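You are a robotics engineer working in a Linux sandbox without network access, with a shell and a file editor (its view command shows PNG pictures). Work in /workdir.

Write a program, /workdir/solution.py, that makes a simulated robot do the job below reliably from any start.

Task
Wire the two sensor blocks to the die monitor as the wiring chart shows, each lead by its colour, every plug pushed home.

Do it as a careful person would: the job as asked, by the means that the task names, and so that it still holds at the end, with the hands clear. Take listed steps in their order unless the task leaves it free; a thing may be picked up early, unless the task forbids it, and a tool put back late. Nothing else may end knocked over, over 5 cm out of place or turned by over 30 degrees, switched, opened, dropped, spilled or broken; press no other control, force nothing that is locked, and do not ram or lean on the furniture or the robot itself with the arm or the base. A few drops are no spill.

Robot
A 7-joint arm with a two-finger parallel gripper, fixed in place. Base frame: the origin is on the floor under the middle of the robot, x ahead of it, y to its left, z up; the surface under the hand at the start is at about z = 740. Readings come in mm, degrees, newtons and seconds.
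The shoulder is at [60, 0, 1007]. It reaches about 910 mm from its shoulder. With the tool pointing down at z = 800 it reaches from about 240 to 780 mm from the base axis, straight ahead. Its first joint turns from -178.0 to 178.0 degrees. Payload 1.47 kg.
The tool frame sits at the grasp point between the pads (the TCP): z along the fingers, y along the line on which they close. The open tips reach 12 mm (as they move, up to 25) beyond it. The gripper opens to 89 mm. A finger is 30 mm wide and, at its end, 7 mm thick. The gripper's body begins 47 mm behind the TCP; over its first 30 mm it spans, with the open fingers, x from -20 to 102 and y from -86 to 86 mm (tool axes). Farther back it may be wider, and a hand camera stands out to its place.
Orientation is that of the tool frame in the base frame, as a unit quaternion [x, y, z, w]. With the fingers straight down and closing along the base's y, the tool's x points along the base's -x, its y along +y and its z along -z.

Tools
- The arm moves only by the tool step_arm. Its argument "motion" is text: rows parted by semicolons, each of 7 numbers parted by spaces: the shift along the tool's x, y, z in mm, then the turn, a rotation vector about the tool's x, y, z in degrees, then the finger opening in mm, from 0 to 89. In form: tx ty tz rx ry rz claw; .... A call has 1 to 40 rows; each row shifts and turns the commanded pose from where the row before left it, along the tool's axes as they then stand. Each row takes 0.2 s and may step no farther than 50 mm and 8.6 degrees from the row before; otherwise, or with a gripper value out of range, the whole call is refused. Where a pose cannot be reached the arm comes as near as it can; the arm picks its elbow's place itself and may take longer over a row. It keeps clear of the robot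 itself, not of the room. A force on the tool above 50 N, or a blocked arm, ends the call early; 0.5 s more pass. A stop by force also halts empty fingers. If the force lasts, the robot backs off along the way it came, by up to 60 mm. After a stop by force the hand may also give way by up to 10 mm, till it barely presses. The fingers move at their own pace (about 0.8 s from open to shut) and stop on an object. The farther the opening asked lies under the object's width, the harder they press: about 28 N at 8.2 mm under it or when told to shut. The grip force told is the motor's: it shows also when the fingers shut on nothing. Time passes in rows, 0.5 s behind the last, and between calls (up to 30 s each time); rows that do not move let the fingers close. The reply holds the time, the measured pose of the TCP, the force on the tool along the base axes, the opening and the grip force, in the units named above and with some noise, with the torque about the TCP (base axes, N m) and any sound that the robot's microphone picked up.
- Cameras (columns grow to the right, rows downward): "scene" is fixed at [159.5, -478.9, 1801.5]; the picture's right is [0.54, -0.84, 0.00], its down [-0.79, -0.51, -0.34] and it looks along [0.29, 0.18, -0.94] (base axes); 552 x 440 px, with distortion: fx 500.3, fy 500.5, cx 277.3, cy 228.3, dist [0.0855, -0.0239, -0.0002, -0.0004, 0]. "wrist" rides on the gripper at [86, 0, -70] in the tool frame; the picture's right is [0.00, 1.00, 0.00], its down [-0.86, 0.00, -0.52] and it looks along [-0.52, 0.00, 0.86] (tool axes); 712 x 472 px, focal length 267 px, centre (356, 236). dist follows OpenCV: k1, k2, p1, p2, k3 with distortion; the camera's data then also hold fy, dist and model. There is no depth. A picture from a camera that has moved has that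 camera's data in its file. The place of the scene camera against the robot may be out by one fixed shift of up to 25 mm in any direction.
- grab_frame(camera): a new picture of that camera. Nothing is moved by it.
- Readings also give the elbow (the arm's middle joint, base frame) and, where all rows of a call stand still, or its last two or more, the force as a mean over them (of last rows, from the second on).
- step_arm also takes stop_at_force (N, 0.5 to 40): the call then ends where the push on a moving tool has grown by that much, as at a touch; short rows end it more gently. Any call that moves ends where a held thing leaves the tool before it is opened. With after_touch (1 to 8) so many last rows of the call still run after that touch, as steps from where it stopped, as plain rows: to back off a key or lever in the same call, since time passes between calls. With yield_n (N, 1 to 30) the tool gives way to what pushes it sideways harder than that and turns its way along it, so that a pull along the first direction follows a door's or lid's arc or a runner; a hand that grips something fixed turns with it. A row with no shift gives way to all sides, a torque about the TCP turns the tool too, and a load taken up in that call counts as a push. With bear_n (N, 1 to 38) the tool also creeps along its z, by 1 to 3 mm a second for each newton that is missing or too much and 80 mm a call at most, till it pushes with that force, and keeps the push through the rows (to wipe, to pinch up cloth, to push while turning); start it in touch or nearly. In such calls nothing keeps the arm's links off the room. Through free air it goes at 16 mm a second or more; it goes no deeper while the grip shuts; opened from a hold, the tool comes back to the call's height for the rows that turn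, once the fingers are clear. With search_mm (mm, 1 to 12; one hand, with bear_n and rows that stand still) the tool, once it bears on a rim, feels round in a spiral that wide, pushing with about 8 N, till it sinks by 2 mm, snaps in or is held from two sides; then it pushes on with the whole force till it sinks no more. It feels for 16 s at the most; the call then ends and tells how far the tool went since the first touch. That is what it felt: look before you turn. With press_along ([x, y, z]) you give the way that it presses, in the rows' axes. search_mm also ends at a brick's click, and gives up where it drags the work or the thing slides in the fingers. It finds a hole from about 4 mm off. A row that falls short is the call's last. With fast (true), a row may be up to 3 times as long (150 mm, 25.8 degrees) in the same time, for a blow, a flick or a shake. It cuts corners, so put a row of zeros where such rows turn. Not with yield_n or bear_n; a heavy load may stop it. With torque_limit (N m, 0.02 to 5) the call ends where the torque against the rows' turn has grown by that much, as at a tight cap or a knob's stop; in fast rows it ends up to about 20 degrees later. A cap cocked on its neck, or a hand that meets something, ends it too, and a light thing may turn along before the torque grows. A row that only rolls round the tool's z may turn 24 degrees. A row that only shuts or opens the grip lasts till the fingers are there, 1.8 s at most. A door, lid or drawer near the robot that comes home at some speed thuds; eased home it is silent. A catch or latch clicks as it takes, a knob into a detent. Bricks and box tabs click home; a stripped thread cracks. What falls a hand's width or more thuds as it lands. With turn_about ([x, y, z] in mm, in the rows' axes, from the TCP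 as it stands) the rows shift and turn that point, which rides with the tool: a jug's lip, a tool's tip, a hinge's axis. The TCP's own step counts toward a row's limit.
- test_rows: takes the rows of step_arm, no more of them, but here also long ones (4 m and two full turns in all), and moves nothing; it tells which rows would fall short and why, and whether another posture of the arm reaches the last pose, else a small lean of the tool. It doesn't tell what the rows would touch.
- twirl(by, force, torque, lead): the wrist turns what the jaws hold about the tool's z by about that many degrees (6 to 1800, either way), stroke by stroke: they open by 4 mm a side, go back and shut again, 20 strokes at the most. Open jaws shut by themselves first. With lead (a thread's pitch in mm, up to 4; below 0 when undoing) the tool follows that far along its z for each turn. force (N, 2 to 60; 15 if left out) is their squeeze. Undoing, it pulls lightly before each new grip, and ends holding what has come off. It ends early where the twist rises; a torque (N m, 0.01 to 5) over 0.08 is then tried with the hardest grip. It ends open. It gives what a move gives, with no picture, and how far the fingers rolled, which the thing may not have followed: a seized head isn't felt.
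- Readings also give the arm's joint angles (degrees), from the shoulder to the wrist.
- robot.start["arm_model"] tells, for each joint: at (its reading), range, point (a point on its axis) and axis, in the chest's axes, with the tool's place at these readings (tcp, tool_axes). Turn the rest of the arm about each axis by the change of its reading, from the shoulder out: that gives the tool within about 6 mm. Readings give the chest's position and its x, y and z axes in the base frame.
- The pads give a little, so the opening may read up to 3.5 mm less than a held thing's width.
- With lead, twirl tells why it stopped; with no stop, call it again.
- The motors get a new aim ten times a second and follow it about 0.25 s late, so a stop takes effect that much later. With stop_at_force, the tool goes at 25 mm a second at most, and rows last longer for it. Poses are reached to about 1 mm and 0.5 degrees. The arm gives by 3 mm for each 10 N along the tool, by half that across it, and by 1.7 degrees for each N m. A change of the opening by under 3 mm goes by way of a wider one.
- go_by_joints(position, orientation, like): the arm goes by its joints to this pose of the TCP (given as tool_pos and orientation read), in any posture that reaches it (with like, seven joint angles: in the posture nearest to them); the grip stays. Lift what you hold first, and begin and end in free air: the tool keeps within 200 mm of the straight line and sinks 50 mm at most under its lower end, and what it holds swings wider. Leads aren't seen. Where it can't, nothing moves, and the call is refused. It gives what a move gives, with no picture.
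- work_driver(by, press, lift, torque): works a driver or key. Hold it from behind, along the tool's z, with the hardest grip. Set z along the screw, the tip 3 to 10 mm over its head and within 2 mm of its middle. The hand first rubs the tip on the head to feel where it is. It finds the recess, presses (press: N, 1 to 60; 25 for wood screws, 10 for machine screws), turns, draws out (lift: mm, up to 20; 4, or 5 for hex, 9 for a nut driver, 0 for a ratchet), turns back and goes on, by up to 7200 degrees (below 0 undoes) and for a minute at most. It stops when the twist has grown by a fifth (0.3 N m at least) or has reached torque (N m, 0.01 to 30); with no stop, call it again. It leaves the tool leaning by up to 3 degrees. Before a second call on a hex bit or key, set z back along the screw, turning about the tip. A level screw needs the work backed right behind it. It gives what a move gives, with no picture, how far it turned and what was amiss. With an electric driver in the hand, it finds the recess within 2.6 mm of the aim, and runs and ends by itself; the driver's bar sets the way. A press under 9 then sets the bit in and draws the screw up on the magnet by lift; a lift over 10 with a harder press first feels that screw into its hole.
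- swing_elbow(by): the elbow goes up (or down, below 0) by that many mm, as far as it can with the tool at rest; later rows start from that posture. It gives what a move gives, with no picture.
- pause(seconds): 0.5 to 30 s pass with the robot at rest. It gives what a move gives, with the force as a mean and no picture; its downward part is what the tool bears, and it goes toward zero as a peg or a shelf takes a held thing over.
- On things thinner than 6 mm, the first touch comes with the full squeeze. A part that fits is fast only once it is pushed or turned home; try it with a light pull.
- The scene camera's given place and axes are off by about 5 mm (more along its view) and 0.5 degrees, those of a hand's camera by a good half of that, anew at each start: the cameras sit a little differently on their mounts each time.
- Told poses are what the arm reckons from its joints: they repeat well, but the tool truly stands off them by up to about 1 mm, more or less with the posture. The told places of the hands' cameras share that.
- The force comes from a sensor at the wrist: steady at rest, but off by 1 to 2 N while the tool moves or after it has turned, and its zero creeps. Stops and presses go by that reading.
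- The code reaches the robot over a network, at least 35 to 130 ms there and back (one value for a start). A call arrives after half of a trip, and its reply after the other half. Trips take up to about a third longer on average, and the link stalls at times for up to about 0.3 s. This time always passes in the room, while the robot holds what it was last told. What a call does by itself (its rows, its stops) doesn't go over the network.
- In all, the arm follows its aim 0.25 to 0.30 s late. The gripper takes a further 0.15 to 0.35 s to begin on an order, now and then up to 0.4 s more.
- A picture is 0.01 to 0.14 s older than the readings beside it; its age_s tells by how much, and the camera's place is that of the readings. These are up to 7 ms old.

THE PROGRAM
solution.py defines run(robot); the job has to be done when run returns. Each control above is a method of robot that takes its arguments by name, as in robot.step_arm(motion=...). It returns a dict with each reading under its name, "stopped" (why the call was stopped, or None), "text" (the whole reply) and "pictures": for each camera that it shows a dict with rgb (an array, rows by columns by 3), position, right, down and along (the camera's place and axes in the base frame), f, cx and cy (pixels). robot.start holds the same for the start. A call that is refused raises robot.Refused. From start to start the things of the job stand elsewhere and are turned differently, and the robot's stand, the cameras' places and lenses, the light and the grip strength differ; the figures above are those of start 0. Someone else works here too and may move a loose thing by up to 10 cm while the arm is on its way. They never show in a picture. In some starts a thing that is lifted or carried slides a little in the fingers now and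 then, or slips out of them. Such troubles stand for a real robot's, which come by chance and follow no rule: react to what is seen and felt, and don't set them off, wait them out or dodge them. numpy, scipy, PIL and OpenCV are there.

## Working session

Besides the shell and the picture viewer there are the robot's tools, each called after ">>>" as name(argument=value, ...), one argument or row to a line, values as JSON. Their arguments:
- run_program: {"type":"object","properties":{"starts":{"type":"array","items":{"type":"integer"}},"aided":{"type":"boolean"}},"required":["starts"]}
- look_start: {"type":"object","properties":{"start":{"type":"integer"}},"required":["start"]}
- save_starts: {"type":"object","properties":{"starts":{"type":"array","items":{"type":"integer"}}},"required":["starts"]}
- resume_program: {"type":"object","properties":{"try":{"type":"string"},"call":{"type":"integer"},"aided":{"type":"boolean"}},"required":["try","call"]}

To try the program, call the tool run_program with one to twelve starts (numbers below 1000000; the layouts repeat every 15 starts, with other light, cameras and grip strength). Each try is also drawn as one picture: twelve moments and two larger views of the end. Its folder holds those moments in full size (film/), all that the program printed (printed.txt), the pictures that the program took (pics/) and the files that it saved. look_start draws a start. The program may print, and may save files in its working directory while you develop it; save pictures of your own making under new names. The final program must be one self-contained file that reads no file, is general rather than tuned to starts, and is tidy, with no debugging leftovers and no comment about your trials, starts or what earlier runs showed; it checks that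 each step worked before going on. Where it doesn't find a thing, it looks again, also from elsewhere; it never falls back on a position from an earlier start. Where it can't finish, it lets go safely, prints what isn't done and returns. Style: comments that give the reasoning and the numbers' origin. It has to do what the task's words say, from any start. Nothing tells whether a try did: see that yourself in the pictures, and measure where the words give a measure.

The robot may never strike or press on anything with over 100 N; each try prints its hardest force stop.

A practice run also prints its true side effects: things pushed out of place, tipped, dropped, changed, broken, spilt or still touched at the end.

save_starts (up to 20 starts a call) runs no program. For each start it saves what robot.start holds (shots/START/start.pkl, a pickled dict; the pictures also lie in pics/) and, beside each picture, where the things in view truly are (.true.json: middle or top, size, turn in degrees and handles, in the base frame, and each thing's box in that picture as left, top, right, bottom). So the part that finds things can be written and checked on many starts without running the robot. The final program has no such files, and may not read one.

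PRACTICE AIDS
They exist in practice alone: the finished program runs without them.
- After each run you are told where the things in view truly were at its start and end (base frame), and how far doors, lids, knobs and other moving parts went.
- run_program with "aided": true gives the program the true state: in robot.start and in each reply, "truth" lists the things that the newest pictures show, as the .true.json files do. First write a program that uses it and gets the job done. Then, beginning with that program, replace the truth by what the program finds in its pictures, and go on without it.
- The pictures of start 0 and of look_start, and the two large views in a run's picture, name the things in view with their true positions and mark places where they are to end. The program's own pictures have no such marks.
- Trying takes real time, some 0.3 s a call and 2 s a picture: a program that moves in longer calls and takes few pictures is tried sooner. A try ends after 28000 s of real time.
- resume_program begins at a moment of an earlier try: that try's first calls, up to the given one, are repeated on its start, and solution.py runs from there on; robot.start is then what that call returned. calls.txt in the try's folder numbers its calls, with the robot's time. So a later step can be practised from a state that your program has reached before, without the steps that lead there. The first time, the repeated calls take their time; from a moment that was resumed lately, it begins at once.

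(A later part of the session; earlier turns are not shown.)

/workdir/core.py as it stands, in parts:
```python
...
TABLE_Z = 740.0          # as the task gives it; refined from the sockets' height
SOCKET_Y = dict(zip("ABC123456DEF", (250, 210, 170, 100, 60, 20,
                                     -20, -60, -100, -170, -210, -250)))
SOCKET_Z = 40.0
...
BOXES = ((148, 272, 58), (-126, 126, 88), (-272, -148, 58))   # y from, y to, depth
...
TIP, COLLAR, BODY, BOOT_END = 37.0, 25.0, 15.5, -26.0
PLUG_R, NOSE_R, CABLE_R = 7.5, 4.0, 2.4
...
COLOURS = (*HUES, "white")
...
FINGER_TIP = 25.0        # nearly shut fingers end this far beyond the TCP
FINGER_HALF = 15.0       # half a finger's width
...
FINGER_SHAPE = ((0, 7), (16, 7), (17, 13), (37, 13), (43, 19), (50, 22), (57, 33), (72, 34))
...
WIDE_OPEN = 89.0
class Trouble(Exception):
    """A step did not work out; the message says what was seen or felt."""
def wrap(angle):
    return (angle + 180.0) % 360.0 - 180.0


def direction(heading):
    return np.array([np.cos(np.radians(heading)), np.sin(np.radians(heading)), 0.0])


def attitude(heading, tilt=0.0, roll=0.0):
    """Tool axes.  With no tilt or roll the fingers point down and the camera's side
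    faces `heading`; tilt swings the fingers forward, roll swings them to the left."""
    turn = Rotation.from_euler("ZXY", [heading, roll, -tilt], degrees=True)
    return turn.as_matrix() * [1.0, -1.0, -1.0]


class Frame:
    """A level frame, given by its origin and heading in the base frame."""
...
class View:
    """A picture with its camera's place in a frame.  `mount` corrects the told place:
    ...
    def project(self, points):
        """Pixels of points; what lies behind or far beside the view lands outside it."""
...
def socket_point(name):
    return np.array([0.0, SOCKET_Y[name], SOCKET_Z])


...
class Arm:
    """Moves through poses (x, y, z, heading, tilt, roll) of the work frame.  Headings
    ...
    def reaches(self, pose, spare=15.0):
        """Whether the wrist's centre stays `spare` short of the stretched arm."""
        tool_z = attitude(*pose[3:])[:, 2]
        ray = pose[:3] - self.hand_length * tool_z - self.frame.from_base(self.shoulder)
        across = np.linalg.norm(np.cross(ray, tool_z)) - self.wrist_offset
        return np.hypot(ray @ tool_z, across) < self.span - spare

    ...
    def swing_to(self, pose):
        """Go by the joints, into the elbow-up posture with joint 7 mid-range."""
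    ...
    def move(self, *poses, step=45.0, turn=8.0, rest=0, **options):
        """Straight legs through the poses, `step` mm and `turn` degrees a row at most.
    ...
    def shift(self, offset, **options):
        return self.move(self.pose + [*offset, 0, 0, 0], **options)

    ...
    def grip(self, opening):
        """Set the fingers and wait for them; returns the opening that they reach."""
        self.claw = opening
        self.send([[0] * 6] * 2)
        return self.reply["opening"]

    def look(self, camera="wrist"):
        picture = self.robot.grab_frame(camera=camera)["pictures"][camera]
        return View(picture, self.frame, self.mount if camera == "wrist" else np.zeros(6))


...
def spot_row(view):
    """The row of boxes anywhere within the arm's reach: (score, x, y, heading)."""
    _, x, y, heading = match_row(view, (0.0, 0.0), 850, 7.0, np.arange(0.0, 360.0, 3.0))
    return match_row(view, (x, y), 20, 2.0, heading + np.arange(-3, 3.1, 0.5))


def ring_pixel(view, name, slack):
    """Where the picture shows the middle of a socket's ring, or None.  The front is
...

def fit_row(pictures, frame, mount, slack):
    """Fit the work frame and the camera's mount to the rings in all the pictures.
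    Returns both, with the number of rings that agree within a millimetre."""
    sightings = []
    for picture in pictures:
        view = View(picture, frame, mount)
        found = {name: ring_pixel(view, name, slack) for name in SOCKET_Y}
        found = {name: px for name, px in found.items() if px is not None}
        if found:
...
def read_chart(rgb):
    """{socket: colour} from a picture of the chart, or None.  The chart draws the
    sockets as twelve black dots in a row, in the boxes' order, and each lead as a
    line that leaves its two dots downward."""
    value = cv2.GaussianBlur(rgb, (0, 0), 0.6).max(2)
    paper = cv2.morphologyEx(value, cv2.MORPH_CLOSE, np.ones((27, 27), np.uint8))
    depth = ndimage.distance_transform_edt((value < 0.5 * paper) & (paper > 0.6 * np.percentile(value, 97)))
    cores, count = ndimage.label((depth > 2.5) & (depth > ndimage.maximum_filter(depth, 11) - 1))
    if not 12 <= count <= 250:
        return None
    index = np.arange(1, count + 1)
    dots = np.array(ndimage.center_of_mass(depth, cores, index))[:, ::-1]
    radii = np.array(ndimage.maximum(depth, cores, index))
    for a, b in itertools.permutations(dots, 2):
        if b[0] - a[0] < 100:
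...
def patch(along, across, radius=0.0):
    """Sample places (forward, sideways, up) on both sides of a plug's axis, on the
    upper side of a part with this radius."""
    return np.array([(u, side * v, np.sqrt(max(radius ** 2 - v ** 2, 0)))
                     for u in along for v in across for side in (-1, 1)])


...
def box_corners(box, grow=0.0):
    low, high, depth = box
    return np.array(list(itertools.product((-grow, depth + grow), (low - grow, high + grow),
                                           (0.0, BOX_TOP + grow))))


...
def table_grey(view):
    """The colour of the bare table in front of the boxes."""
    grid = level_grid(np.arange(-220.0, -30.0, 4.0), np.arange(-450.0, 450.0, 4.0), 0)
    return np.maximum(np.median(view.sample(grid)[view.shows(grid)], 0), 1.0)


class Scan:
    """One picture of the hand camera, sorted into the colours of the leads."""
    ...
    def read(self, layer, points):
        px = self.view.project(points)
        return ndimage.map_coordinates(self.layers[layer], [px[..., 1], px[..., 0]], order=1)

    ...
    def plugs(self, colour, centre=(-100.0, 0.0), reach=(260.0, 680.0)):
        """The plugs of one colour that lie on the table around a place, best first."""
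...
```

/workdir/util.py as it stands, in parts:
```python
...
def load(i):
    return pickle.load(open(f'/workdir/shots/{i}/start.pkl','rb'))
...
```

```bash
cd /workdir && python - <<'EOF'
s=open('src/40_chart.py').read()
s=s.replace("""    value = cv2.GaussianBlur(rgb, (0, 0), 0.6).max(2)
""","""    rgb = cv2.GaussianBlur(rgb, (0, 0), 0.8)
    value = rgb.max(2)
""").replace("value < 0.5 * paper","value < 0.55 * paper")
open('src/40_chart.py','w').write(s)

s=open('src/30_row.py').read()
a=s.index('def fit_row')
s=s[:a]+'''def fit_row(pictures, frame, mount, slack, freedom=1.0):
    """Fit the work frame and the camera's mount to the rings in the pictures.  Returns
    both, and for each picture the number of rings that agree within 1.5 mm.  Only views
    from several headings can tell the mount's error; else give it little `freedom`."""
    sightings = []
    for picture in pictures:
        view = View(picture, frame, mount)
        found = {name: ring_pixel(view, name, slack) for name in SOCKET_Y}
        names = [name for name in found if found[name] is not None]
        sightings.append((picture, np.reshape([socket_point(name) for name in names], (-1, 3)),
                          np.reshape([found[name] for name in names], (-1, 2))))

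    def misses(x):
        for picture, points, pixels in sightings:
            view = View(picture, Frame(x[:3], x[3]), x[4:])
            scale = np.linalg.norm(points - view.origin, axis=1)[:, None] / picture["f"]
            yield (view.project(points) - pixels) * scale

    def residuals(x):
        # The task gives the mount's error as some 3 mm and 0.3 degrees; rings are good to 0.3 mm.
        priors = np.r_[x[4:7] / 10, x[7:] / 1.0] / freedom
        return np.r_[np.concatenate(list(misses(x))).ravel(), priors, (x[2] - TABLE_Z) / 5]

    x = optimize.least_squares(residuals, np.r_[frame.origin, frame.heading, mount],
                               loss="soft_l1", f_scale=0.4).x
    return Frame(x[:3], x[3]), x[4:], [int((np.linalg.norm(m, axis=1) < 1.5).sum()) for m in misses(x)]


'''
open('src/30_row.py','w').write(s)
EOF
cat > src/60_grasp.py <<'EOF'
# ================================================================ planning a grasp
Grasp = namedtuple("Grasp", "cost pose opening")


def hand_points(opening):
    """Points on the fingers and on the underside of the gripper's body, in the tool frame."""
    heights = np.r_[0:72:4.0, 17, 43, 50, 57]
    outer = opening / 2 + np.interp(heights, *np.transpose(FINGER_SHAPE))
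    points = [(x, side * y, FINGER_TIP - h)
              for h, out in zip(heights, outer) for y in (opening / 2, (opening / 2 + out) / 2, out)
              for x in (-FINGER_HALF, 0, FINGER_HALF) for side in (-1, 1)]
    # The task's figures: the body begins 47 mm behind the TCP and spans x from -20 to
    # 102, and y to 42 mm beyond the pads.
    points += [(x, y, -47) for x in np.linspace(-20, 102, 8)
               for y in np.linspace(-1, 1, 7) * (opening / 2 + 42)]
    return np.array(points, float)


def rod_distance(points, start, end):
    along = np.clip((points - start) @ (end - start) / np.sum((end - start) ** 2), 0, 1)
    return np.linalg.norm(points - start - along[..., None] * (end - start), axis=-1)


def box_distance(points):
    corners = [box_corners(box) for box in BOXES]
    gaps = [np.maximum(c.min(0) - points, points - c.max(0)) for c in corners]
    return np.min([np.linalg.norm(np.maximum(g, 0), axis=-1) + np.minimum(g.max(-1), 0) for g in gaps], 0)


def clearance(points, seated):
    """The least distance of these points from the boxes and from the plugs in their sockets."""
    rods = [rod_distance(points, socket_point(name), socket_point(name) + [BOOT_END - COLLAR, 0, 0]) - 8
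            for name in seated]
    return np.min([box_distance(points), *rods])


def clutter(scan, plug, along):
    """How much of other leads lies where the fingers would come down."""
    forward, left = direction(plug.heading), direction(plug.heading + 90)
    spots = patch(along + np.arange(-16, 17, 2.0), np.arange(1, 21, 2.0))
    points = plug.point + spots[:, :1] * forward + spots[:, 1:2] * left
    beside = np.abs(spots[:, 1]) > 10
    points[:, 2] = np.where(beside, 2 * CABLE_R, 2 * PLUG_R)
    share = sum(scan.read(colour, points) * (beside if colour in (plug.colour, "white") else 1)
                for colour in COLOURS)
    return share.mean()


def plan_grasp(arm, scan, plug, seated):
    """The best way to take a plug that lies on the table, or None.  Straight down is
    best; the hand leans sideways to clear a box, or forward to reach farther."""
    bearing = arm.bearing(plug.point)
    heading = bearing + np.clip(wrap(plug.heading - bearing), -165, 165)     # joint 7 ends at 175
    mess = {along: clutter(scan, plug, along) for along in (0, -5, 4)}
    options = []
    for along, tilt, roll, opening in itertools.product(mess, (0, 10, 20, 30), range(-24, 25, 4), (24, 20)):
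        cost = 30 * mess[along] + abs(along) / 10 + tilt / 10 + (roll / 10) ** 2 + (24 - opening) / 6
        options.append((cost, along + 0.25 * tilt, tilt, roll, opening))
    hands = {opening: hand_points(opening) for opening in (24, 20)}
    best = None
    for cost, along, tilt, roll, opening in sorted(options):
        if best and cost > best.cost:
            break
        axes = attitude(heading, tilt, roll)
        hand = hands[opening] @ axes.T
        # Down along the tool until the lowest corner of a finger is just over the table;
        # leaning costs depth, so the tips may then go right down to it.
        aim = plug.point + along * direction(plug.heading)
        floor = max(2.0 - abs(roll) / 6, 0.0)
        tcp = aim + axes[:, 2] * (floor - aim[2] - hand[:, 2].min()) / axes[2, 2]
        pose = np.array([*tcp, heading, tilt, roll])
        room = clearance(tcp + hand, seated)
        cost += max(5.0 - room, 0) / 2
        if room > 0.5 and arm.reaches(pose) and (not best or cost < best.cost):
            best = Grasp(cost, pose, opening)
    return best


def backed_off(pose, distance):
    """The pose drawn back along the tool's own axis."""
    return pose - [*(distance * attitude(*pose[3:])[:, 2]), 0, 0, 0]


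EOF
cat > src/70_job.py <<'EOF'
# ================================================================ the job
class Job:
    def __init__(self, robot):
        self.robot, self.arm = robot, Arm(robot)
        self.wiring, self.grey, self.seated = None, None, set()

    def find_boxes(self):
        arm = self.arm
        score, x, y, _ = spot_row(View(self.robot.start["pictures"]["scene"], Frame()))
        guess = np.degrees(np.arctan2(y - arm.shoulder[1], x - arm.shoulder[0]))
        for azimuth in (guess, 0, 50, -50, 100, -100):
            arm.frame = Frame((*arm.shoulder[:2], TABLE_Z), azimuth)
            arm.swing_to([400, 0, 270, 0, 45, 0])
            picture = arm.look().picture
            score, x, y, heading = spot_row(View(picture, Frame()))
            frame, _, (rings,) = fit_row([picture], Frame((x, y, TABLE_Z), heading), arm.mount, 10, 0.01)
            if rings >= 6:
                arm.frame = frame
                return picture
        raise Trouble("the monitor and the sensor blocks were not found")

    def survey(self):
        arm = self.arm
        pictures = [self.find_boxes()]
        for pose in ([-60, 0, 230, 0, 75, 0], [-30, 100, 240, 10, 70, 0], [-30, -100, 240, -10, 70, 0]):
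            arm.swing_to(pose)
            pictures.append(arm.look().picture)
            self.wiring = read_chart(pictures[-1]["rgb"])
            if self.wiring:
                break
        else:
            raise Trouble("the wiring chart could not be read")
        for side in (1, -1):
            arm.swing_to([-130, 150 * side, 180, -60 * side, 0, 0])
            for pose in ([-110, 150 * side, 125, -65 * side, 0, 0], [-75, 120 * side, 120, -120 * side, 0, 0]):
                arm.move(pose, rest=1)
                pictures.append(arm.look().picture)
            arm.shift([-30, 0, 60])
        for slack, freedom in ((10, 0.3), (4, 1.0)):
            arm.frame, arm.mount, rings = fit_row(pictures, arm.frame, arm.mount, slack, freedom)
        note("frame", arm.frame.origin, arm.frame.heading, arm.mount, rings)

    def overview(self, side):
        self.arm.swing_to([-205, 200 * side, 280, 0, 25, 0])
        view = self.arm.look()
        if self.grey is None:
            self.grey = table_grey(view)
        return Scan(view, self.grey)

    def choose(self, scan, names):
        options = []
        for name in names:
            colour = self.wiring[name]
            mate = next(n for n in self.wiring if n != name and self.wiring[n] == colour)
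            for plug in scan.plugs(colour):
                if plug.score < 0.55:
                    continue
                if any(rod_distance(scan.view.origin + (plug.point - scan.view.origin) * (scan.view.origin[2] - SOCKET_Z) / (scan.view.origin[2] - PLUG_R),
                                    socket_point(n), socket_point(n) - [50, 0, 0]) < 10 for n in self.seated):
                    continue
                if mate not in self.seated and (abs(plug.point[1]) < 200) != name.isdigit():
                    continue
                grasp = plan_grasp(self.arm, scan, plug, self.seated)
                note("option", name, plug.point[:2], plug.heading, plug.score, grasp and (grasp.cost, grasp.pose[4:]))
                if grasp:
                    order = 20 * (not name.isdigit()) - abs(SOCKET_Y[name]) / 100 - 8 * (plug.point[0] > -95 and name.isdigit())
                    options.append((grasp.cost * (1 if plug.point[0] < -95 else 0.1) + order, name, plug, grasp))
        if not options:
            raise Trouble("no plug within reach")
        return min(options, key=lambda o: o[0])[1:]

    def pick(self, plug, grasp):
        arm = self.arm
        hover = backed_off(grasp.pose, 90)
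        arm.swing_to(hover + [*(-30 * direction(arm.bearing(hover))[:2]), 55, 0, 0, 0])
        arm.claw = grasp.opening
        arm.move(hover, rest=1)
        scan = Scan(arm.look(), self.grey)
        near = [p for p in scan.plugs(plug.colour, plug.point[:2], (30, 30)) if p.score > 0.55]
        if not near:
            raise Trouble("the plug is no longer there")
        plug = near[0]
        grasp = plan_grasp(arm, scan, plug, self.seated)
        note("close", plug, grasp)
        if not grasp:
            raise Trouble("no room for the fingers")
        arm.claw = grasp.opening
        arm.move(backed_off(grasp.pose, 75), backed_off(grasp.pose, 50))
        stop = arm.move(backed_off(grasp.pose, 8), step=5, stop_at_force=5)
        stop = stop or arm.move(grasp.pose, step=2, stop_at_force=4)
        note("down", stop, arm.pose - grasp.pose, arm.reply["force"])
        width = arm.grip(0)
        note("width", width, arm.reply["force"])
        arm.look()
        if not 12.5 < width < 17.5:
            raise Trouble(f"the fingers closed to {width} mm")
        axes = arm.axes
        tip = axes.T @ (plug.point + TIP * direction(plug.heading) - arm.position)
        tip[1] = 0
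        return tip, arm.pose[4]

    def carry(self, name, tip, tilt):
        arm = self.arm
        lifted = backed_off(arm.pose, 62)
        clear = lifted.copy()
        clear[0] = min(clear[0], -70)
        offset = attitude(0, tilt) @ tip
        front = np.array([*(socket_point(name) - offset), 0, tilt, 0])
        arm.move(lifted, clear, front + [-35, 0, 30, 0, 0, 0], step=30, rest=1)
        arm.look()
        note("held", arm.reply["opening"], arm.reply["force"])
        if arm.reply["opening"] < 12:
            raise Trouble("the plug slipped out")
        return front

    def insert(self, front):
        arm = self.arm
        arm.move(front + [-22, 0, 0, 0, 0, 0], step=10)
        arm.move(front + [-5, 0, 0, 0, 0, 0], step=5, stop_at_force=10)
        note("before", arm.pose - front)
        stop = arm.move(front + [20, 0, 0, 0, 0, 0], step=2, stop_at_force=20)
        note("pushed", stop, arm.pose - front, arm.reply["force"], arm.reply.get("heard"), arm.reply["opening"])
        if arm.pose[0] - front[0] < 9.5:
            arm.shift([-25, 0, 0], step=5)
            raise Trouble("did not go in")

    def let_go(self):
        arm = self.arm
        arm.grip(24)
        up = backed_off(arm.pose, 60)
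        arm.move(up, step=20)
        arm.claw = WIDE_OPEN
        arm.move([min(up[0], -60), up[1], 170, *up[3:]])

    def run(self):
        self.survey()
        for side, names in ((1, "123ABC"), (-1, "456DEF")):
            for attempt in range(10):
                left = [n for n in names if n not in self.seated]
                if not left:
                    break
                try:
                    name, plug, grasp = self.choose(self.overview(side), left)
                except Trouble as trouble:
                    print("TROUBLE", trouble)
                    continue
                note("== plug", name, plug.colour)
                try:
                    tip, tilt = self.pick(plug, grasp)
                    self.insert(self.carry(name, tip, tilt))
                    self.seated.add(name)
                except (Trouble, self.robot.Refused) as trouble:
                    print("TROUBLE", name, trouble)
                self.let_go()
        self.overview(1), self.overview(-1)
        print("seated", sorted(self.seated))


def run(robot):
    Job(robot).run()
EOF
cat > dev_log.py <<'EOF'


# ---------------------------------------------------------------- DEV ONLY
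import pickle as _pk, time as _time
_LOG=[]; _NOTES=[]
def _fmt(a):
    if isinstance(a,np.ndarray): return '['+' '.join(_fmt(x) for x in a)+']'
    if isinstance(a,(tuple,list)): return '('+' '.join(_fmt(x) for x in a)+')'
    if isinstance(a,(float,np.floating)): return f'{a:.2f}' if abs(a)<10 else f'{a:.1f}'
    return str(a)
def note(*a):
    _NOTES.append(f'{len(_LOG):3d} '+' '.join(_fmt(x) for x in a))
class _Spy:
    def __init__(s,r): s._r=r; s.start=r.start; s.Refused=r.Refused
    def __getattr__(s,n):
        f=getattr(s._r,n)
        def g(**k):
            try: r=f(**k)
            except s.Refused as e:
                _LOG.append((n,k,{'refused':str(e)})); note('REFUSED',n,e); raise
            _LOG.append((n,k,{a:b for a,b in r.items() if a!='pictures'}))
            extra={a:b for a,b in r.items() if a not in ('stopped','text','time','tool_pos','orientation','force','moment','opening','gripper_force','joint angles','elbow','chest position','chest axes','pictures','truth') and 'mean' not in a}
            if n=='go_by_joints': note('joints',r['joint angles'])
            if extra and n!='grab_frame': note('extra',extra)
            return r
        return g
_Job=Job; _J=[]
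class Job(_Job):
    def __init__(s,r): _Job.__init__(s,r); _J.append(s)
_run=run
def run(robot):
    import traceback
    try: _run(_Spy(robot))
    except Exception: print(traceback.format_exc()[-900:])
    finally:
        a=_J[0].arm
        open('notes.txt','w').write('\n'.join(_NOTES)+'\n')
        _pk.dump(dict(log=_LOG,frame=(a.frame.origin,a.frame.heading),mount=a.mount,grey=_J[0].grey),open('log.pkl','wb'))
EOF
cat > mk.sh <<'EOF'
#!/bin/bash
cd /workdir; cat src/*.py > core.py; cat src/*.py dev_log.py $@ > solution.py; python -m py_compile solution.py
EOF
chmod +x mk.sh; ./mk.sh; python - <<'EOF'
import pickle,time
from core import *
import util
class R: start=util.load(3)
arm=Arm(R)
d=pickle.load(open(f'runs/006_start3/survey.pkl','rb')); arm.frame=Frame(*d['frame'])
for pic,truth in d['over']:
    v=View(pic,arm.frame,d['mount']); sc=Scan(v,table_grey(v))
    for c in COLOURS:
        for p in sc.plugs(c):
            t=time.time(); g=plan_grasp(arm,sc,p,set()); print(c,p.point.round(),round(p.heading),g and (round(g.cost,2),g.pose.round(1),g.opening),round(time.time()-t,2))
EOF
```

```text
red [-168.   46.    8.] -93 (np.float32(0.0), array([-168. ,   45.7,   27. ,  -92.9,    0. ,    0. ]), 24) 0.0
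red [-151.  380.    8.] 87 (np.float32(0.0), array([-151.1,  379.8,   27. ,   87.3,    0. ,    0. ]), 24) 0.0
orange [-29. -84.   8.] 90 (np.float32(4.02), array([-37.3, -84.3,  30. ,  90. ,   0. , -20. ]), 24) 0.03
yellow [-228.   32.    8.] -90 (np.float32(0.0), array([-227.7,   32. ,   27. ,  -89.6,    0. ,    0. ]), 24) 0.0
yellow [-229.  367.    8.] 90 (np.float32(0.0), array([-228.5,  366.8,   27. ,   90.1,    0. ,    0. ]), 24) 0.0
green [-130.  -22.    8.] 86 (np.float32(0.0), array([-129.6,  -22. ,   27. ,   86.4,    0. ,    0. ]), 24) 0.0
blue [-46.  88.   8.] -83 (np.float32(0.64), array([-48.6,  87.5,  28.1, -83.3,   0. ,   8. ]), 24) 0.01
blue [-79. 421.   8.] 95 (np.float32(0.0), array([-79. , 420.6,  27. ,  95.2,   0. ,   0. ]), 24) 0.0
white [-174. -117.    8.] 86 (np.float32(0.0), array([-174.1, -116.5,   27. ,   86.3,    0. ,    0. ]), 24) 0.0
red [-168.   45.    8.] -93 (np.float32(0.0), array([-167.9,   44.9,   27. ,  -93.1,    0. ,    0. ]), 24) 0.0
orange [-29. -86.   8.] 91 (np.float32(4.13), array([-36.9, -85.7,  30. ,  91. ,   0. , -20. ]), 24) 0.03
orange [ -25. -421.    8.] -89 (np.float32(3.02), array([ -25.4, -414.5,   31.2,  -88.6,   30. ,    0. ]), 24) 0.02
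yellow [-228.   31.    8.] -90 (np.float32(0.0), array([-227.6,   31.3,   27. ,  -89.9,    0. ,    0. ]), 24) 0.0
green [-148. -356.    8.] -93 (np.float32(0.0), array([-148.3, -356. ,   27. ,  -93. ,    0. ,    0. ]), 24) 0.0
green [-129.  -22.    8.] 87 (np.float32(0.0), array([-129.3,  -22.3,   27. ,   86.8,    0. ,    0. ]), 24) 0.0
blue [-46.  87.   8.] -84 (np.float32(0.7), array([-48.5,  86.3,  28.1, -83.9,   0. ,   8. ]), 24) 0.01
white [-174. -117.    8.] 87 (np.float32(0.0), array([-174. , -117.4,   27. ,   86.7,    0. ,    0. ]), 24) 0.0
white [-193. -452.    8.] -92 (np.float32(1.0), array([-192.9, -450.9,   29.2,  -92.3,   10. ,    0. ]), 24) 0.01
```

>>> run_program(
  starts=[0,3],
  aided=true,
)

```text
start 0: the program ran to its end; ended at 439 s after 273 calls; force stops 0; side effects: none; picture: runs/007_start0/film.png
truly, at the start (base frame, mm): yellow sensor lead middle [372.0, -24.0, 743.0]; yellow plug middle [357.0, 154.0, 747.0], turned 5.0 degrees; yellow plug middle [388.0, -202.0, 747.0], turned -175.0 degrees; red sensor lead middle [440.0, 10.0, 743.0]; red plug middle [448.0, 189.0, 747.0], turned -3.0 degrees; red plug middle [431.0, -168.0, 747.0], turned 177.0 degrees; blue sensor lead middle [523.0, 7.0, 743.0]; blue plug middle [508.0, 185.0, 747.0], turned 5.0 degrees; blue plug middle [538.0, -172.0, 747.0], turned -175.0 degrees; white sensor lead middle [467.0, -551.0, 744.0]; white plug middle [405.0, -383.0, 748.0], turned 19.0 degrees; white plug middle [529.0, -718.0, 747.0], turned -160.0 degrees; orange sensor lead middle [436.0, -423.0, 743.0]; orange plug middle [427.0, -244.0, 747.0], turned 3.0 degrees; orange plug middle [446.0, -601.0, 747.0], turned -177.0 degrees; green sensor lead middle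 [485.0, -496.0, 745.0]
truly, at the end (base frame, mm): yellow sensor lead middle [454.0, -64.0, 766.0]; yellow plug middle [551.0, 0.0, 780.0], turned -90.0 degrees; yellow plug middle [551.0, -150.0, 780.0], turned -90.0 degrees; red sensor lead middle [450.0, -120.0, 770.0]; red plug middle [551.0, -80.0, 780.0], turned -90.0 degrees; red plug middle [551.0, -190.0, 780.0], turned -90.0 degrees; blue sensor lead middle [461.0, -126.0, 767.0]; blue plug middle [551.0, -40.0, 780.0], turned -90.0 degrees; blue plug middle [551.0, -230.0, 780.0], turned -91.0 degrees; white sensor lead middle [443.0, -377.0, 758.0]; white plug middle [551.0, -270.0, 780.0], turned -89.0 degrees; white plug middle [460.0, -542.0, 747.0], turned -158.0 degrees; orange sensor lead middle [447.0, -421.0, 755.0]; orange plug middle [551.0, -310.0, 780.0], turned -90.0 degrees; orange plug middle [454.0, -591.0, 747.0], turned -162.0 degrees; green sensor lead middle [458.0, -463.0, 756.0]
TROUBLE E the fingers closed to 21.7 mm
TROUBLE E the fingers closed to 21.7 mm
TROUBLE E the fingers closed to 21.1 mm
TROUBLE E the fingers closed to 21.1 mm
TROUBLE E the fingers closed to 21.1 mm
TROUBLE E the fingers closed to 21.1 mm
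TROUBLE E the fingers closed to 21.1 mm
seated ['1', '2', '3', '4', '5', '6', 'A', 'B', 'C']

start 3: the program ran to its end; ended at 383 s after 236 calls; force stops 0; side effects: none; picture: runs/007_start3/film.png
truly, at the start (base frame, mm): yellow sensor lead middle [274.0, 202.0, 743.0]; yellow plug middle [147.0, 328.0, 747.0], turned 45.0 degrees; yellow plug middle [401.0, 76.0, 747.0], turned -135.0 degrees; red sensor lead middle [313.0, 260.0, 743.0]; red plug middle [193.0, 393.0, 747.0], turned 42.0 degrees; red plug middle [433.0, 128.0, 747.0], turned -138.0 degrees; blue sensor lead middle [353.0, 359.0, 743.0]; blue plug middle [215.0, 472.0, 747.0], turned 51.0 degrees; blue plug middle [491.0, 246.0, 747.0], turned -129.0 degrees; white sensor lead middle [648.0, -108.0, 743.0]; white plug middle [529.0, 25.0, 747.0], turned 42.0 degrees; white plug middle [767.0, -242.0, 747.0], turned -138.0 degrees; orange sensor lead middle [736.0, 25.0, 743.0]; orange plug middle [609.0, 150.0, 747.0], turned 46.0 degrees; orange plug middle [864.0, -100.0, 747.0], turned -134.0 degrees; green sensor lead middle [612.0, -9.0, 743.0]
truly, at the end (base frame, mm): yellow sensor lead middle [367.0, 276.0, 765.0]; yellow plug middle [390.0, 390.0, 780.0], turned -45.0 degrees; yellow plug middle [496.0, 283.0, 780.0], turned -45.0 degrees; red sensor lead middle [403.0, 234.0, 769.0]; red plug middle [446.0, 333.0, 780.0], turned -45.0 degrees; red plug middle [524.0, 255.0, 780.0], turned -45.0 degrees; blue sensor lead middle [415.0, 237.0, 768.0]; blue plug middle [418.0, 361.0, 780.0], turned -45.0 degrees; blue plug middle [552.0, 227.0, 780.0], turned -45.0 degrees; white sensor lead middle [574.0, 69.0, 770.0]; white plug middle [580.0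, 199.0, 780.0], turned -45.0 degrees; white plug middle [687.0, 93.0, 780.0], turned -45.0 degrees; orange sensor lead middle [618.0, 32.0, 764.0]; orange plug middle [606.0, 167.0, 779.0], turned -43.0 degrees; orange plug middle [743.0, 36.0, 780.0], turned -45.0 degrees; green sensor lead middle [616.0, 22.0, 767.0]
seated ['1', '2', '3', '4', '5', '6', 'A', 'B', 'C', 'D', 'E', 'F']
```

```bash
cd /workdir && cut -c1-230 runs/007_start3/notes.txt | grep -v option
```

```text
  1 joints (6.00 -43.1 25.0 162.8 46.5 16.1 -33.1)
  3 joints (-18.2 17.8 16.9 147.8 -50.5 -61.1 8.50)
  5 joints (31.1 -10.0 5.50 135.9 1.20 54.0 51.3)
  6 extra {"joints allow a turn about the tool's z of": [110.0, -230.0]}
  8 extra {"joints allow a turn about the tool's z of": [60.0, -290.0]}
 10 extra {"joints allow a turn about the tool's z of": [60.0, -280.0]}
 11 joints (4.10 14.4 -1.60 106.9 0.60 58.7 -102.2)
 12 extra {"joints allow a turn about the tool's z of": [320.0, -80.0]}
 14 extra {"joints allow a turn about the tool's z of": [360.0, -50.0]}
 16 extra {"joints allow a turn about the tool's z of": [340.0, -20.0]}
 16 frame [575.5 223.3 740.4] 45.0 [-1.97 1.65 -1.83 -0.21 0.16 -0.26] (12 9 4 7 4 7)
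 17 joints (43.2 -54.0 0.20 158.4 1.20 50.7 -2.20)
 18 == plug 3 blue
 19 joints (20.2 -5.10 9.00 134.2 5.30 43.6 64.6)
 20 extra {"joints allow a turn about the tool's z of": [110.0, -240.0]}
 21 close (blue [-44.9 87.2 7.50] -83.9 0.96) (0.64 [-47.8 86.9 28.1 -83.9 0.00 8.00] 24)
 22 extra {"joints allow a turn about the tool's z of": [110.0, -280.0]}
 23 extra {"joints allow a turn about the tool's z of": [150.0, -290.0]}
 24 extra {"joints allow a turn about the tool's z of": [150.0, -290.0]}
 24 down None [-0.59 -0.64 0.34 -0.35 -0.14 0.24] (0.10 0.30 -0.30)
 25 extra {"joints allow a turn about the tool's z of": [150.0, -290.0]}
 25 width 14.0 (0.20 0.30 -0.20)
 27 extra {"joints allow a turn about the tool's z of": [200.0, -190.0]}
 28 held 14.0 (-0.10 0.10 -0.40)
 29 extra {"joints allow a turn about the tool's z of": [240.0, -190.0]}
 30 extra {"joints allow a turn about the tool's z of": [230.0, -190.0]}
 30 before [-5.38 0.26 0.50 0.32 0.13 0.02]
 31 extra {"joints allow a turn about the tool's z of": [230.0, -190.0], 'heard': 'snap', 'stopped in row 13': "the force on the tool changed by as much as was asked; the commanded pose now lies on the row's line, as far along as 
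 31 pushed stopped in row 13: the force on the tool changed by as much as was asked; the commanded pose now lies on the row's line, as far along as the tool got [11.5 -0.93 -0.20 -0.19 -0.58 -0.19] (-1.50 -2.40 0.10) snap 14.0
 32 extra {"joints allow a turn about the tool's z of": [230.0, -190.0]}
 33 extra {"joints allow a turn about the tool's z of": [200.0, -190.0]}
 34 extra {"joints allow a turn about the tool's z of": [200.0, -160.0]}
 35 joints (43.4 -54.1 0.20 158.4 0.90 50.6 -1.70)
 36 == plug 1 yellow
 37 joints (-21.8 -33.0 34.4 151.5 21.1 58.6 41.2)
 38 extra {"joints allow a turn about the tool's z of": [160.0, -230.0]}
 39 close (yellow [-227.8 31.2 7.50] -89.8 0.97) (0.00 [-227.8 31.2 27.0 -89.8 0.00 0.00] 24)
 40 extra {"joints allow a turn about the tool's z of": [160.0, -230.0]}
 41 extra {"joints allow a turn about the tool's z of": [110.0, -230.0]}
 42 extra {"joints allow a turn about the tool's z of": [110.0, -280.0]}
 42 down None [-0.34 -0.26 -0.59 0.08 0.11 0.04] (0.00 0.20 0.20)
 43 extra {"joints allow a turn about the tool's z of": [110.0, -280.0]}
 43 width 13.6 (-0.10 0.10 0.40)
 45 extra {"joints allow a turn about the tool's z of": [180.0, -200.0]}
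 46 held 13.6 (-0.10 -0.10 -0.40)
 47 extra {"joints allow a turn about the tool's z of": [190.0, -200.0]}
 48 extra {"joints allow a turn about the tool's z of": [190.0, -200.0]}
 48 before [-5.37 -0.19 -0.20 -0.30 -0.24 -0.32]
 49 extra {"joints allow a turn about the tool's z of": [190.0, -200.0], 'heard': 'snap', 'stopped in row 13': "the force on the tool changed by as much as was asked; the commanded pose now lies on the row's line, as far along as 
 49 pushed stopped in row 13: the force on the tool changed by as much as was asked; the commanded pose now lies on the row's line, as far along as the tool got [12.1 -0.96 -0.70 -0.19 -0.51 -0.08] (-1.40 -2.60 0.10) snap 13.6
 50 extra {"joints allow a turn about the tool's z of": [190.0, -200.0]}
 51 extra {"joints allow a turn about the tool's z of": [180.0, -200.0]}
 52 extra {"joints allow a turn about the tool's z of": [180.0, -200.0]}
 53 joints (43.3 -54.1 0.30 158.4 1.00 50.8 -1.60)
 54 == plug 2 red
 55 joints (11.5 -17.2 8.80 143.7 3.10 53.6 66.1)
 56 extra {"joints allow a turn about the tool's z of": [110.0, -240.0]}
 57 close (red [-168.0 44.8 7.50] -93.0 0.96) (0.00 [-168.0 44.8 27.0 -93.0 0.00 0.00] 24)
 58 extra {"joints allow a turn about the tool's z of": [100.0, -240.0]}
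 59 extra {"joints allow a turn about the tool's z of": [110.0, -290.0]}
 60 extra {"joints allow a turn about the tool's z of": [110.0, -290.0]}
 60 down None [0.01 0.28 0.41 -0.02 -0.10 -0.05] (0.10 0.10 0.10)
 61 extra {"joints allow a turn about the tool's z of": [110.0, -290.0]}
 61 width 13.6 (-0.20 -0.10 0.50)
 63 extra {"joints allow a turn about the tool's z of": [190.0, -200.0]}
 64 held 14.0 (-0.10 0.00 0.20)
 65 extra {"joints allow a turn about the tool's z of": [200.0, -200.0]}
 66 extra {"joints allow a turn about the tool's z of": [230.0, -200.0]}
 66 before [-4.95 0.14 -0.30 0.21 0.06 -0.11]
 67 extra {"joints allow a turn about the tool's z of": [230.0, -200.0], 'heard': 'snap', 'stopped in row 13': "the force on the tool changed by as much as was asked; the commanded pose now lies on the row's line, as far along as 
 67 pushed stopped in row 13: the force on the tool changed by as much as was asked; the commanded pose now lies on the row's line, as far along as the tool got [11.5 -1.05 -0.30 -0.20 -0.89 0.29] (-1.80 -2.70 0.90) snap 13.6
 68 extra {"joints allow a turn about the tool's z of": [230.0, -200.0]}
 69 extra {"joints allow a turn about the tool's z of": [200.0, -200.0]}
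 70 extra {"joints allow a turn about the tool's z of": [190.0, -160.0]}
 71 joints (43.3 -54.0 0.10 158.2 0.90 51.0 -1.90)
 72 == plug A yellow
 73 joints (81.0 -31.0 -11.0 154.3 -7.10 56.4 -79.2)
 74 extra {"joints allow a turn about the tool's z of": [280.0, -140.0]}
 75 close (yellow [-222.8 342.3 7.50] 109.6 0.97) (0.00 [-222.8 342.3 27.0 109.6 0.00 0.00] 24)
 76 extra {"joints allow a turn about the tool's z of": [270.0, -100.0]}
 77 extra {"joints allow a turn about the tool's z of": [260.0, -90.0]}
 78 extra {"joints allow a turn about the tool's z of": [260.0, -90.0]}
 78 down None [-0.47 0.05 0.71 -0.00 -0.09 -0.14] (-0.20 0.00 -0.20)
 79 extra {"joints allow a turn about the tool's z of": [260.0, -90.0]}
 79 width 14.8 (-0.20 0.10 0.10)
 81 extra {"joints allow a turn about the tool's z of": [210.0, -180.0]}
 82 held 14.8 (-0.10 0.40 -0.30)
 83 extra {"joints allow a turn about the tool's z of": [210.0, -190.0]}
 84 extra {"joints allow a turn about the tool's z of": [210.0, -220.0]}
 84 before [-5.47 -0.21 -0.40 0.17 -0.15 -0.27]
 85 extra {"joints allow a turn about the tool's z of": [210.0, -220.0], 'heard': 'snap'}
 85 pushed None [13.6 -0.70 -0.20 0.06 -0.68 -0.05] (-10.2 -13.1 9.00) snap 14.8
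 86 extra {"joints allow a turn about the tool's z of": [210.0, -220.0]}
 87 extra {"joints allow a turn about the tool's z of": [210.0, -180.0]}
 88 extra {"joints allow a turn about the tool's z of": [170.0, -180.0]}
 89 joints (43.3 -54.3 0.00 158.6 1.10 50.7 -2.20)
 90 == plug B blue
 91 joints (56.7 -11.9 0.30 138.9 0.00 53.1 -67.0)
 92 extra {"joints allow a turn about the tool's z of": [240.0, -100.0]}
 93 close (blue [-116.0 293.2 7.50] 78.9 0.96) (0.00 [-116.0 293.2 27.0 78.9 0.00 0.00] 24)
 94 extra {"joints allow a turn about the tool's z of": [240.0, -110.0]}
 95 extra {"joints allow a turn about the tool's z of": [280.0, -150.0]}
 96 extra {"joints allow a turn about the tool's z of": [280.0, -150.0]}
 96 down None [-0.04 0.47 0.01 -0.07 -0.21 0.15] (-0.50 0.20 0.00)
 97 extra {"joints allow a turn about the tool's z of": [280.0, -150.0]}
 97 width 14.8 (-0.40 0.30 0.10)
 99 extra {"joints allow a turn about the tool's z of": [180.0, -180.0]}
100 held 14.8 (0.00 0.20 -0.50)
101 extra {"joints allow a turn about the tool's z of": [210.0, -180.0]}
102 extra {"joints allow a turn about the tool's z of": [210.0, -220.0]}
102 before [-5.13 0.19 -0.20 -0.30 -0.18 -0.34]
103 extra {"joints allow a turn about the tool's z of": [210.0, -210.0], 'heard': 'snap'}
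103 pushed None [13.3 -0.86 0.50 -0.05 -0.79 0.29] (-8.70 -13.1 7.30) snap 14.4
104 extra {"joints allow a turn about the tool's z of": [210.0, -210.0]}
105 extra {"joints allow a turn about the tool's z of": [210.0, -180.0]}
106 extra {"joints allow a turn about the tool's z of": [170.0, -170.0]}
107 joints (43.3 -54.1 0.20 158.5 0.90 50.6 -2.00)
108 == plug C red
109 joints (69.5 -21.0 -8.80 147.0 -3.90 53.9 -64.8)
110 extra {"joints allow a turn about the tool's z of": [240.0, -110.0]}
111 close (red [-163.7 305.8 7.50] 83.5 0.97) (0.00 [-163.7 305.8 27.0 83.5 0.00 0.00] 24)
112 extra {"joints allow a turn about the tool's z of": [240.0, -110.0]}
113 extra {"joints allow a turn about the tool's z of": [250.0, -100.0]}
114 extra {"joints allow a turn about the tool's z of": [250.0, -110.0]}
114 down None [0.13 -0.16 0.41 -0.03 0.05 -0.10] (-0.10 0.70 0.00)
115 extra {"joints allow a turn about the tool's z of": [250.0, -110.0]}
115 width 14.8 (0.10 0.60 0.30)
117 extra {"joints allow a turn about the tool's z of": [220.0, -170.0]}
118 held 14.8 (0.10 0.10 0.30)
119 extra {"joints allow a turn about the tool's z of": [220.0, -170.0]}
120 extra {"joints allow a turn about the tool's z of": [220.0, -210.0]}
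120 before [-4.67 0.10 0.50 -0.05 0.31 -0.03]
121 extra {"joints allow a turn about the tool's z of": [220.0, -210.0], 'heard': 'snap'}
121 pushed None [13.6 -0.95 0.10 -0.19 -0.56 -0.04] (-11.6 -12.3 8.00) snap 14.8
122 extra {"joints allow a turn about the tool's z of": [220.0, -210.0]}
123 extra {"joints allow a turn about the tool's z of": [220.0, -170.0]}
124 extra {"joints allow a turn about the tool's z of": [180.0, -170.0]}
125 joints (7.40 -2.50 -22.1 116.1 25.3 55.8 -72.3)
126 == plug 5 orange
127 joints (18.7 2.50 -9.20 129.6 21.5 33.3 -141.9)
128 extra {"joints allow a turn about the tool's z of": [340.0, -30.0]}
129 close (orange [-28.9 -84.7 7.50] 90.3 0.93) (4.01 [-37.1 -84.7 30.0 90.3 0.00 -20.0] 24)
130 extra {"joints allow a turn about the tool's z of": [350.0, -90.0]}
131 extra {"joints allow a turn about the tool's z of": [350.0, -90.0]}
132 extra {"joints allow a turn about the tool's z of": [350.0, -90.0]}
132 down None [0.22 0.63 -0.79 -0.33 0.08 -0.04] (0.10 0.00 -0.40)
133 extra {"joints allow a turn about the tool's z of": [350.0, -90.0]}
133 width 14.4 (0.00 0.20 -0.20)
135 extra {"joints allow a turn about the tool's z of": [240.0, -140.0]}
136 held 14.4 (-0.10 -0.10 -0.20)
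137 extra {"joints allow a turn about the tool's z of": [240.0, -180.0]}
138 extra {"joints allow a turn about the tool's z of": [240.0, -180.0]}
138 before [-4.76 -0.21 -0.40 -0.41 -0.40 0.13]
139 extra {"joints allow a turn about the tool's z of": [240.0, -180.0], 'stopped in row 13': "the force on the tool changed by as much as was asked; the commanded pose now lies on the row's line, as far along as the tool got"}
139 pushed stopped in row 13: the force on the tool changed by as much as was asked; the commanded pose now lies on the row's line, as far along as the tool got [10.7 -1.33 -0.50 -0.30 -0.46 0.28] (-1.40 -0.50 0.80) None 14.0
140 extra {"joints allow a turn about the tool's z of": [240.0, -180.0]}
141 extra {"joints allow a turn about the tool's z of": [240.0, -150.0]}
142 extra {"joints allow a turn about the tool's z of": [240.0, -140.0]}
143 joints (12.7 -2.60 -27.1 116.1 24.6 55.6 -71.5)
144 == plug 6 green
145 joints (26.5 -4.60 -11.4 131.4 -1.20 53.1 -116.2)
146 extra {"joints allow a turn about the tool's z of": [330.0, -50.0]}
147 close (green [-128.9 -21.8 7.50] 86.7 0.95) (0.00 [-128.9 -21.8 27.0 86.7 0.00 0.00] 24)
148 extra {"joints allow a turn about the tool's z of": [330.0, -60.0]}
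149 extra {"joints allow a turn about the tool's z of": [330.0, -60.0]}
150 extra {"joints allow a turn about the tool's z of": [330.0, -100.0]}
150 down None [-0.15 0.43 -0.69 0.35 -0.42 -0.19] (0.00 0.30 -0.20)
151 extra {"joints allow a turn about the tool's z of": [330.0, -100.0]}
151 width 14.8 (-0.20 0.40 -0.20)
153 extra {"joints allow a turn about the tool's z of": [240.0, -180.0]}
154 held 14.8 (0.00 -0.20 -0.20)
155 extra {"joints allow a turn about the tool's z of": [240.0, -180.0]}
156 extra {"joints allow a turn about the tool's z of": [240.0, -180.0]}
156 before [-5.42 0.34 -0.00 0.06 0.12 -0.12]
157 extra {"joints allow a turn about the tool's z of": [240.0, -170.0], 'heard': 'snap'}
157 pushed None [13.2 -1.21 0.40 -0.30 -0.83 0.27] (-13.7 -10.2 7.70) snap 14.8
158 extra {"joints allow a turn about the tool's z of": [240.0, -170.0]}
159 extra {"joints allow a turn about the tool's z of": [240.0, -150.0]}
160 extra {"joints allow a turn about the tool's z of": [240.0, -140.0]}
161 joints (14.3 -2.80 -28.7 116.3 24.7 55.4 -71.7)
162 == plug 4 white
163 joints (21.7 -1.00 -19.5 127.5 -0.40 53.4 -129.2)
164 extra {"joints allow a turn about the tool's z of": [340.0, -40.0]}
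165 close (white [-173.8 -116.1 7.50] 85.9 0.79) (0.00 [-173.8 -116.1 27.0 85.9 0.00 0.00] 24)
166 extra {"joints allow a turn about the tool's z of": [340.0, -40.0]}
167 extra {"joints allow a turn about the tool's z of": [350.0, -90.0]}
168 extra {"joints allow a turn about the tool's z of": [350.0, -90.0]}
168 down None [0.42 0.05 -0.39 -0.31 0.19 -0.42] (0.10 0.80 0.10)
169 extra {"joints allow a turn about the tool's z of": [350.0, -90.0]}
169 width 14.8 (0.20 0.70 -0.10)
171 extra {"joints allow a turn about the tool's z of": [240.0, -150.0]}
172 held 14.8 (0.00 0.80 -0.10)
173 extra {"joints allow a turn about the tool's z of": [240.0, -190.0]}
174 extra {"joints allow a turn about the tool's z of": [240.0, -190.0]}
174 before [-4.92 0.17 0.31 0.06 0.11 0.12]
175 extra {"joints allow a turn about the tool's z of": [230.0, -190.0], 'heard': 'snap'}
175 pushed None [14.0 -0.74 0.21 -0.45 -0.70 -0.04] (-9.90 -7.90 5.00) snap 14.8
176 extra {"joints allow a turn about the tool's z of": [240.0, -190.0]}
177 extra {"joints allow a turn about the tool's z of": [230.0, -150.0]}
178 extra {"joints allow a turn about the tool's z of": [240.0, -150.0]}
179 joints (20.7 -2.70 -34.9 116.1 24.3 55.4 -71.5)
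180 == plug F orange
181 joints (-4.80 41.4 0.00 66.6 -0.10 72.0 12.4)
182 extra {"joints allow a turn about the tool's z of": [170.0, -200.0]}
183 close (orange [-77.4 -321.3 7.50] -62.1 0.97) (0.00 [-77.4 -321.3 27.0 -62.1 0.00 0.00] 24)
184 extra {"joints allow a turn about the tool's z of": [180.0, -200.0]}
185 extra {"joints allow a turn about the tool's z of": [180.0, -200.0]}
186 extra {"joints allow a turn about the tool's z of": [180.0, -200.0]}
186 down None [-0.22 -0.52 -0.19 0.01 -0.00 0.00] (0.60 0.10 0.40)
187 extra {"joints allow a turn about the tool's z of": [180.0, -200.0]}
187 width 13.6 (0.60 0.00 0.10)
189 extra {"joints allow a turn about the tool's z of": [240.0, -150.0]}
190 held 14.0 (0.40 0.10 -0.20)
191 extra {"joints allow a turn about the tool's z of": [240.0, -150.0]}
192 extra {"joints allow a turn about the tool's z of": [240.0, -150.0]}
192 before [-6.04 -0.35 0.60 -0.15 -0.14 -0.02]
193 extra {"joints allow a turn about the tool's z of": [230.0, -150.0], 'heard': 'snap'}
193 pushed None [11.8 -1.54 -0.40 0.20 -0.81 0.76] (-15.9 -9.30 5.10) snap 13.6
194 extra {"joints allow a turn about the tool's z of": [230.0, -150.0]}
195 extra {"joints allow a turn about the tool's z of": [230.0, -150.0]}
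196 extra {"joints allow a turn about the tool's z of": [230.0, -150.0]}
197 joints (3.60 -2.60 -18.3 116.2 25.3 55.8 -72.2)
198 == plug E green
199 joints (-10.7 34.7 -0.90 77.6 0.30 67.9 23.8)
200 extra {"joints allow a turn about the tool's z of": [170.0, -220.0]}
201 close (green [-156.0 -345.1 7.50] -81.0 0.95) (0.00 [-156.0 -345.1 27.0 -81.0 0.00 0.00] 24)
202 extra {"joints allow a turn about the tool's z of": [170.0, -220.0]}
203 extra {"joints allow a turn about the tool's z of": [170.0, -220.0]}
204 extra {"joints allow a turn about the tool's z of": [170.0, -220.0]}
204 down None [-0.24 -0.18 0.61 -0.38 0.14 -0.07] (0.40 0.30 0.10)
205 extra {"joints allow a turn about the tool's z of": [170.0, -220.0]}
205 width 14.4 (0.20 0.10 -0.30)
207 extra {"joints allow a turn about the tool's z of": [240.0, -160.0]}
208 held 14.8 (-0.30 -0.20 -0.80)
209 extra {"joints allow a turn about the tool's z of": [240.0, -160.0]}
210 extra {"joints allow a turn about the tool's z of": [240.0, -160.0]}
210 before [-4.91 0.80 -0.00 -0.04 -0.08 -0.12]
211 extra {"joints allow a turn about the tool's z of": [230.0, -160.0], 'heard': 'snap'}
211 pushed None [11.6 -1.24 0.10 -0.20 -0.65 0.60] (-16.4 -8.50 6.50) snap 14.8
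212 extra {"joints allow a turn about the tool's z of": [230.0, -160.0]}
213 extra {"joints allow a turn about the tool's z of": [230.0, -150.0]}
214 extra {"joints allow a turn about the tool's z of": [230.0, -150.0]}
215 joints (2.40 -2.50 -17.1 116.4 25.7 55.4 -72.6)
216 == plug D white
217 joints (-10.3 17.8 -0.80 103.4 0.30 58.9 45.2)
218 extra {"joints allow a turn about the tool's z of": [160.0, -250.0]}
219 close (white [-199.4 -273.7 7.50] -101.7 0.80) (0.00 [-199.4 -273.7 27.0 -101.7 0.00 0.00] 24)
220 extra {"joints allow a turn about the tool's z of": [160.0, -250.0]}
221 extra {"joints allow a turn about the tool's z of": [160.0, -250.0]}
222 extra {"joints allow a turn about the tool's z of": [160.0, -250.0]}
222 down None [0.64 -0.53 0.51 -0.13 -0.20 -0.11] (-0.20 -0.40 -0.30)
223 extra {"joints allow a turn about the tool's z of": [160.0, -250.0]}
223 width 14.8 (-0.20 -0.50 -0.20)
225 extra {"joints allow a turn about the tool's z of": [250.0, -170.0]}
226 held 14.8 (0.20 0.00 0.30)
227 extra {"joints allow a turn about the tool's z of": [240.0, -160.0]}
228 extra {"joints allow a turn about the tool's z of": [240.0, -160.0]}
228 before [-4.50 -0.02 0.40 0.06 0.22 -0.26]
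229 extra {"joints allow a turn about the tool's z of": [230.0, -160.0], 'heard': 'snap', 'stopped in row 13': "the force on the tool changed by as much as was asked; the commanded pose now lies on the row's line, as far along as 
229 pushed stopped in row 13: the force on the tool changed by as much as was asked; the commanded pose now lies on the row's line, as far along as the tool got [11.8 -0.93 -0.40 -0.05 -0.48 0.16] (-0.10 -1.80 -1.20) snap 14.4
230 extra {"joints allow a turn about the tool's z of": [230.0, -160.0]}
231 extra {"joints allow a turn about the tool's z of": [220.0, -160.0]}
232 extra {"joints allow a turn about the tool's z of": [220.0, -160.0]}
233 joints (43.3 -54.0 0.20 158.4 0.90 50.7 -2.10)
235 joints (8.80 -2.40 -23.3 116.0 25.0 55.9 -71.9)
```

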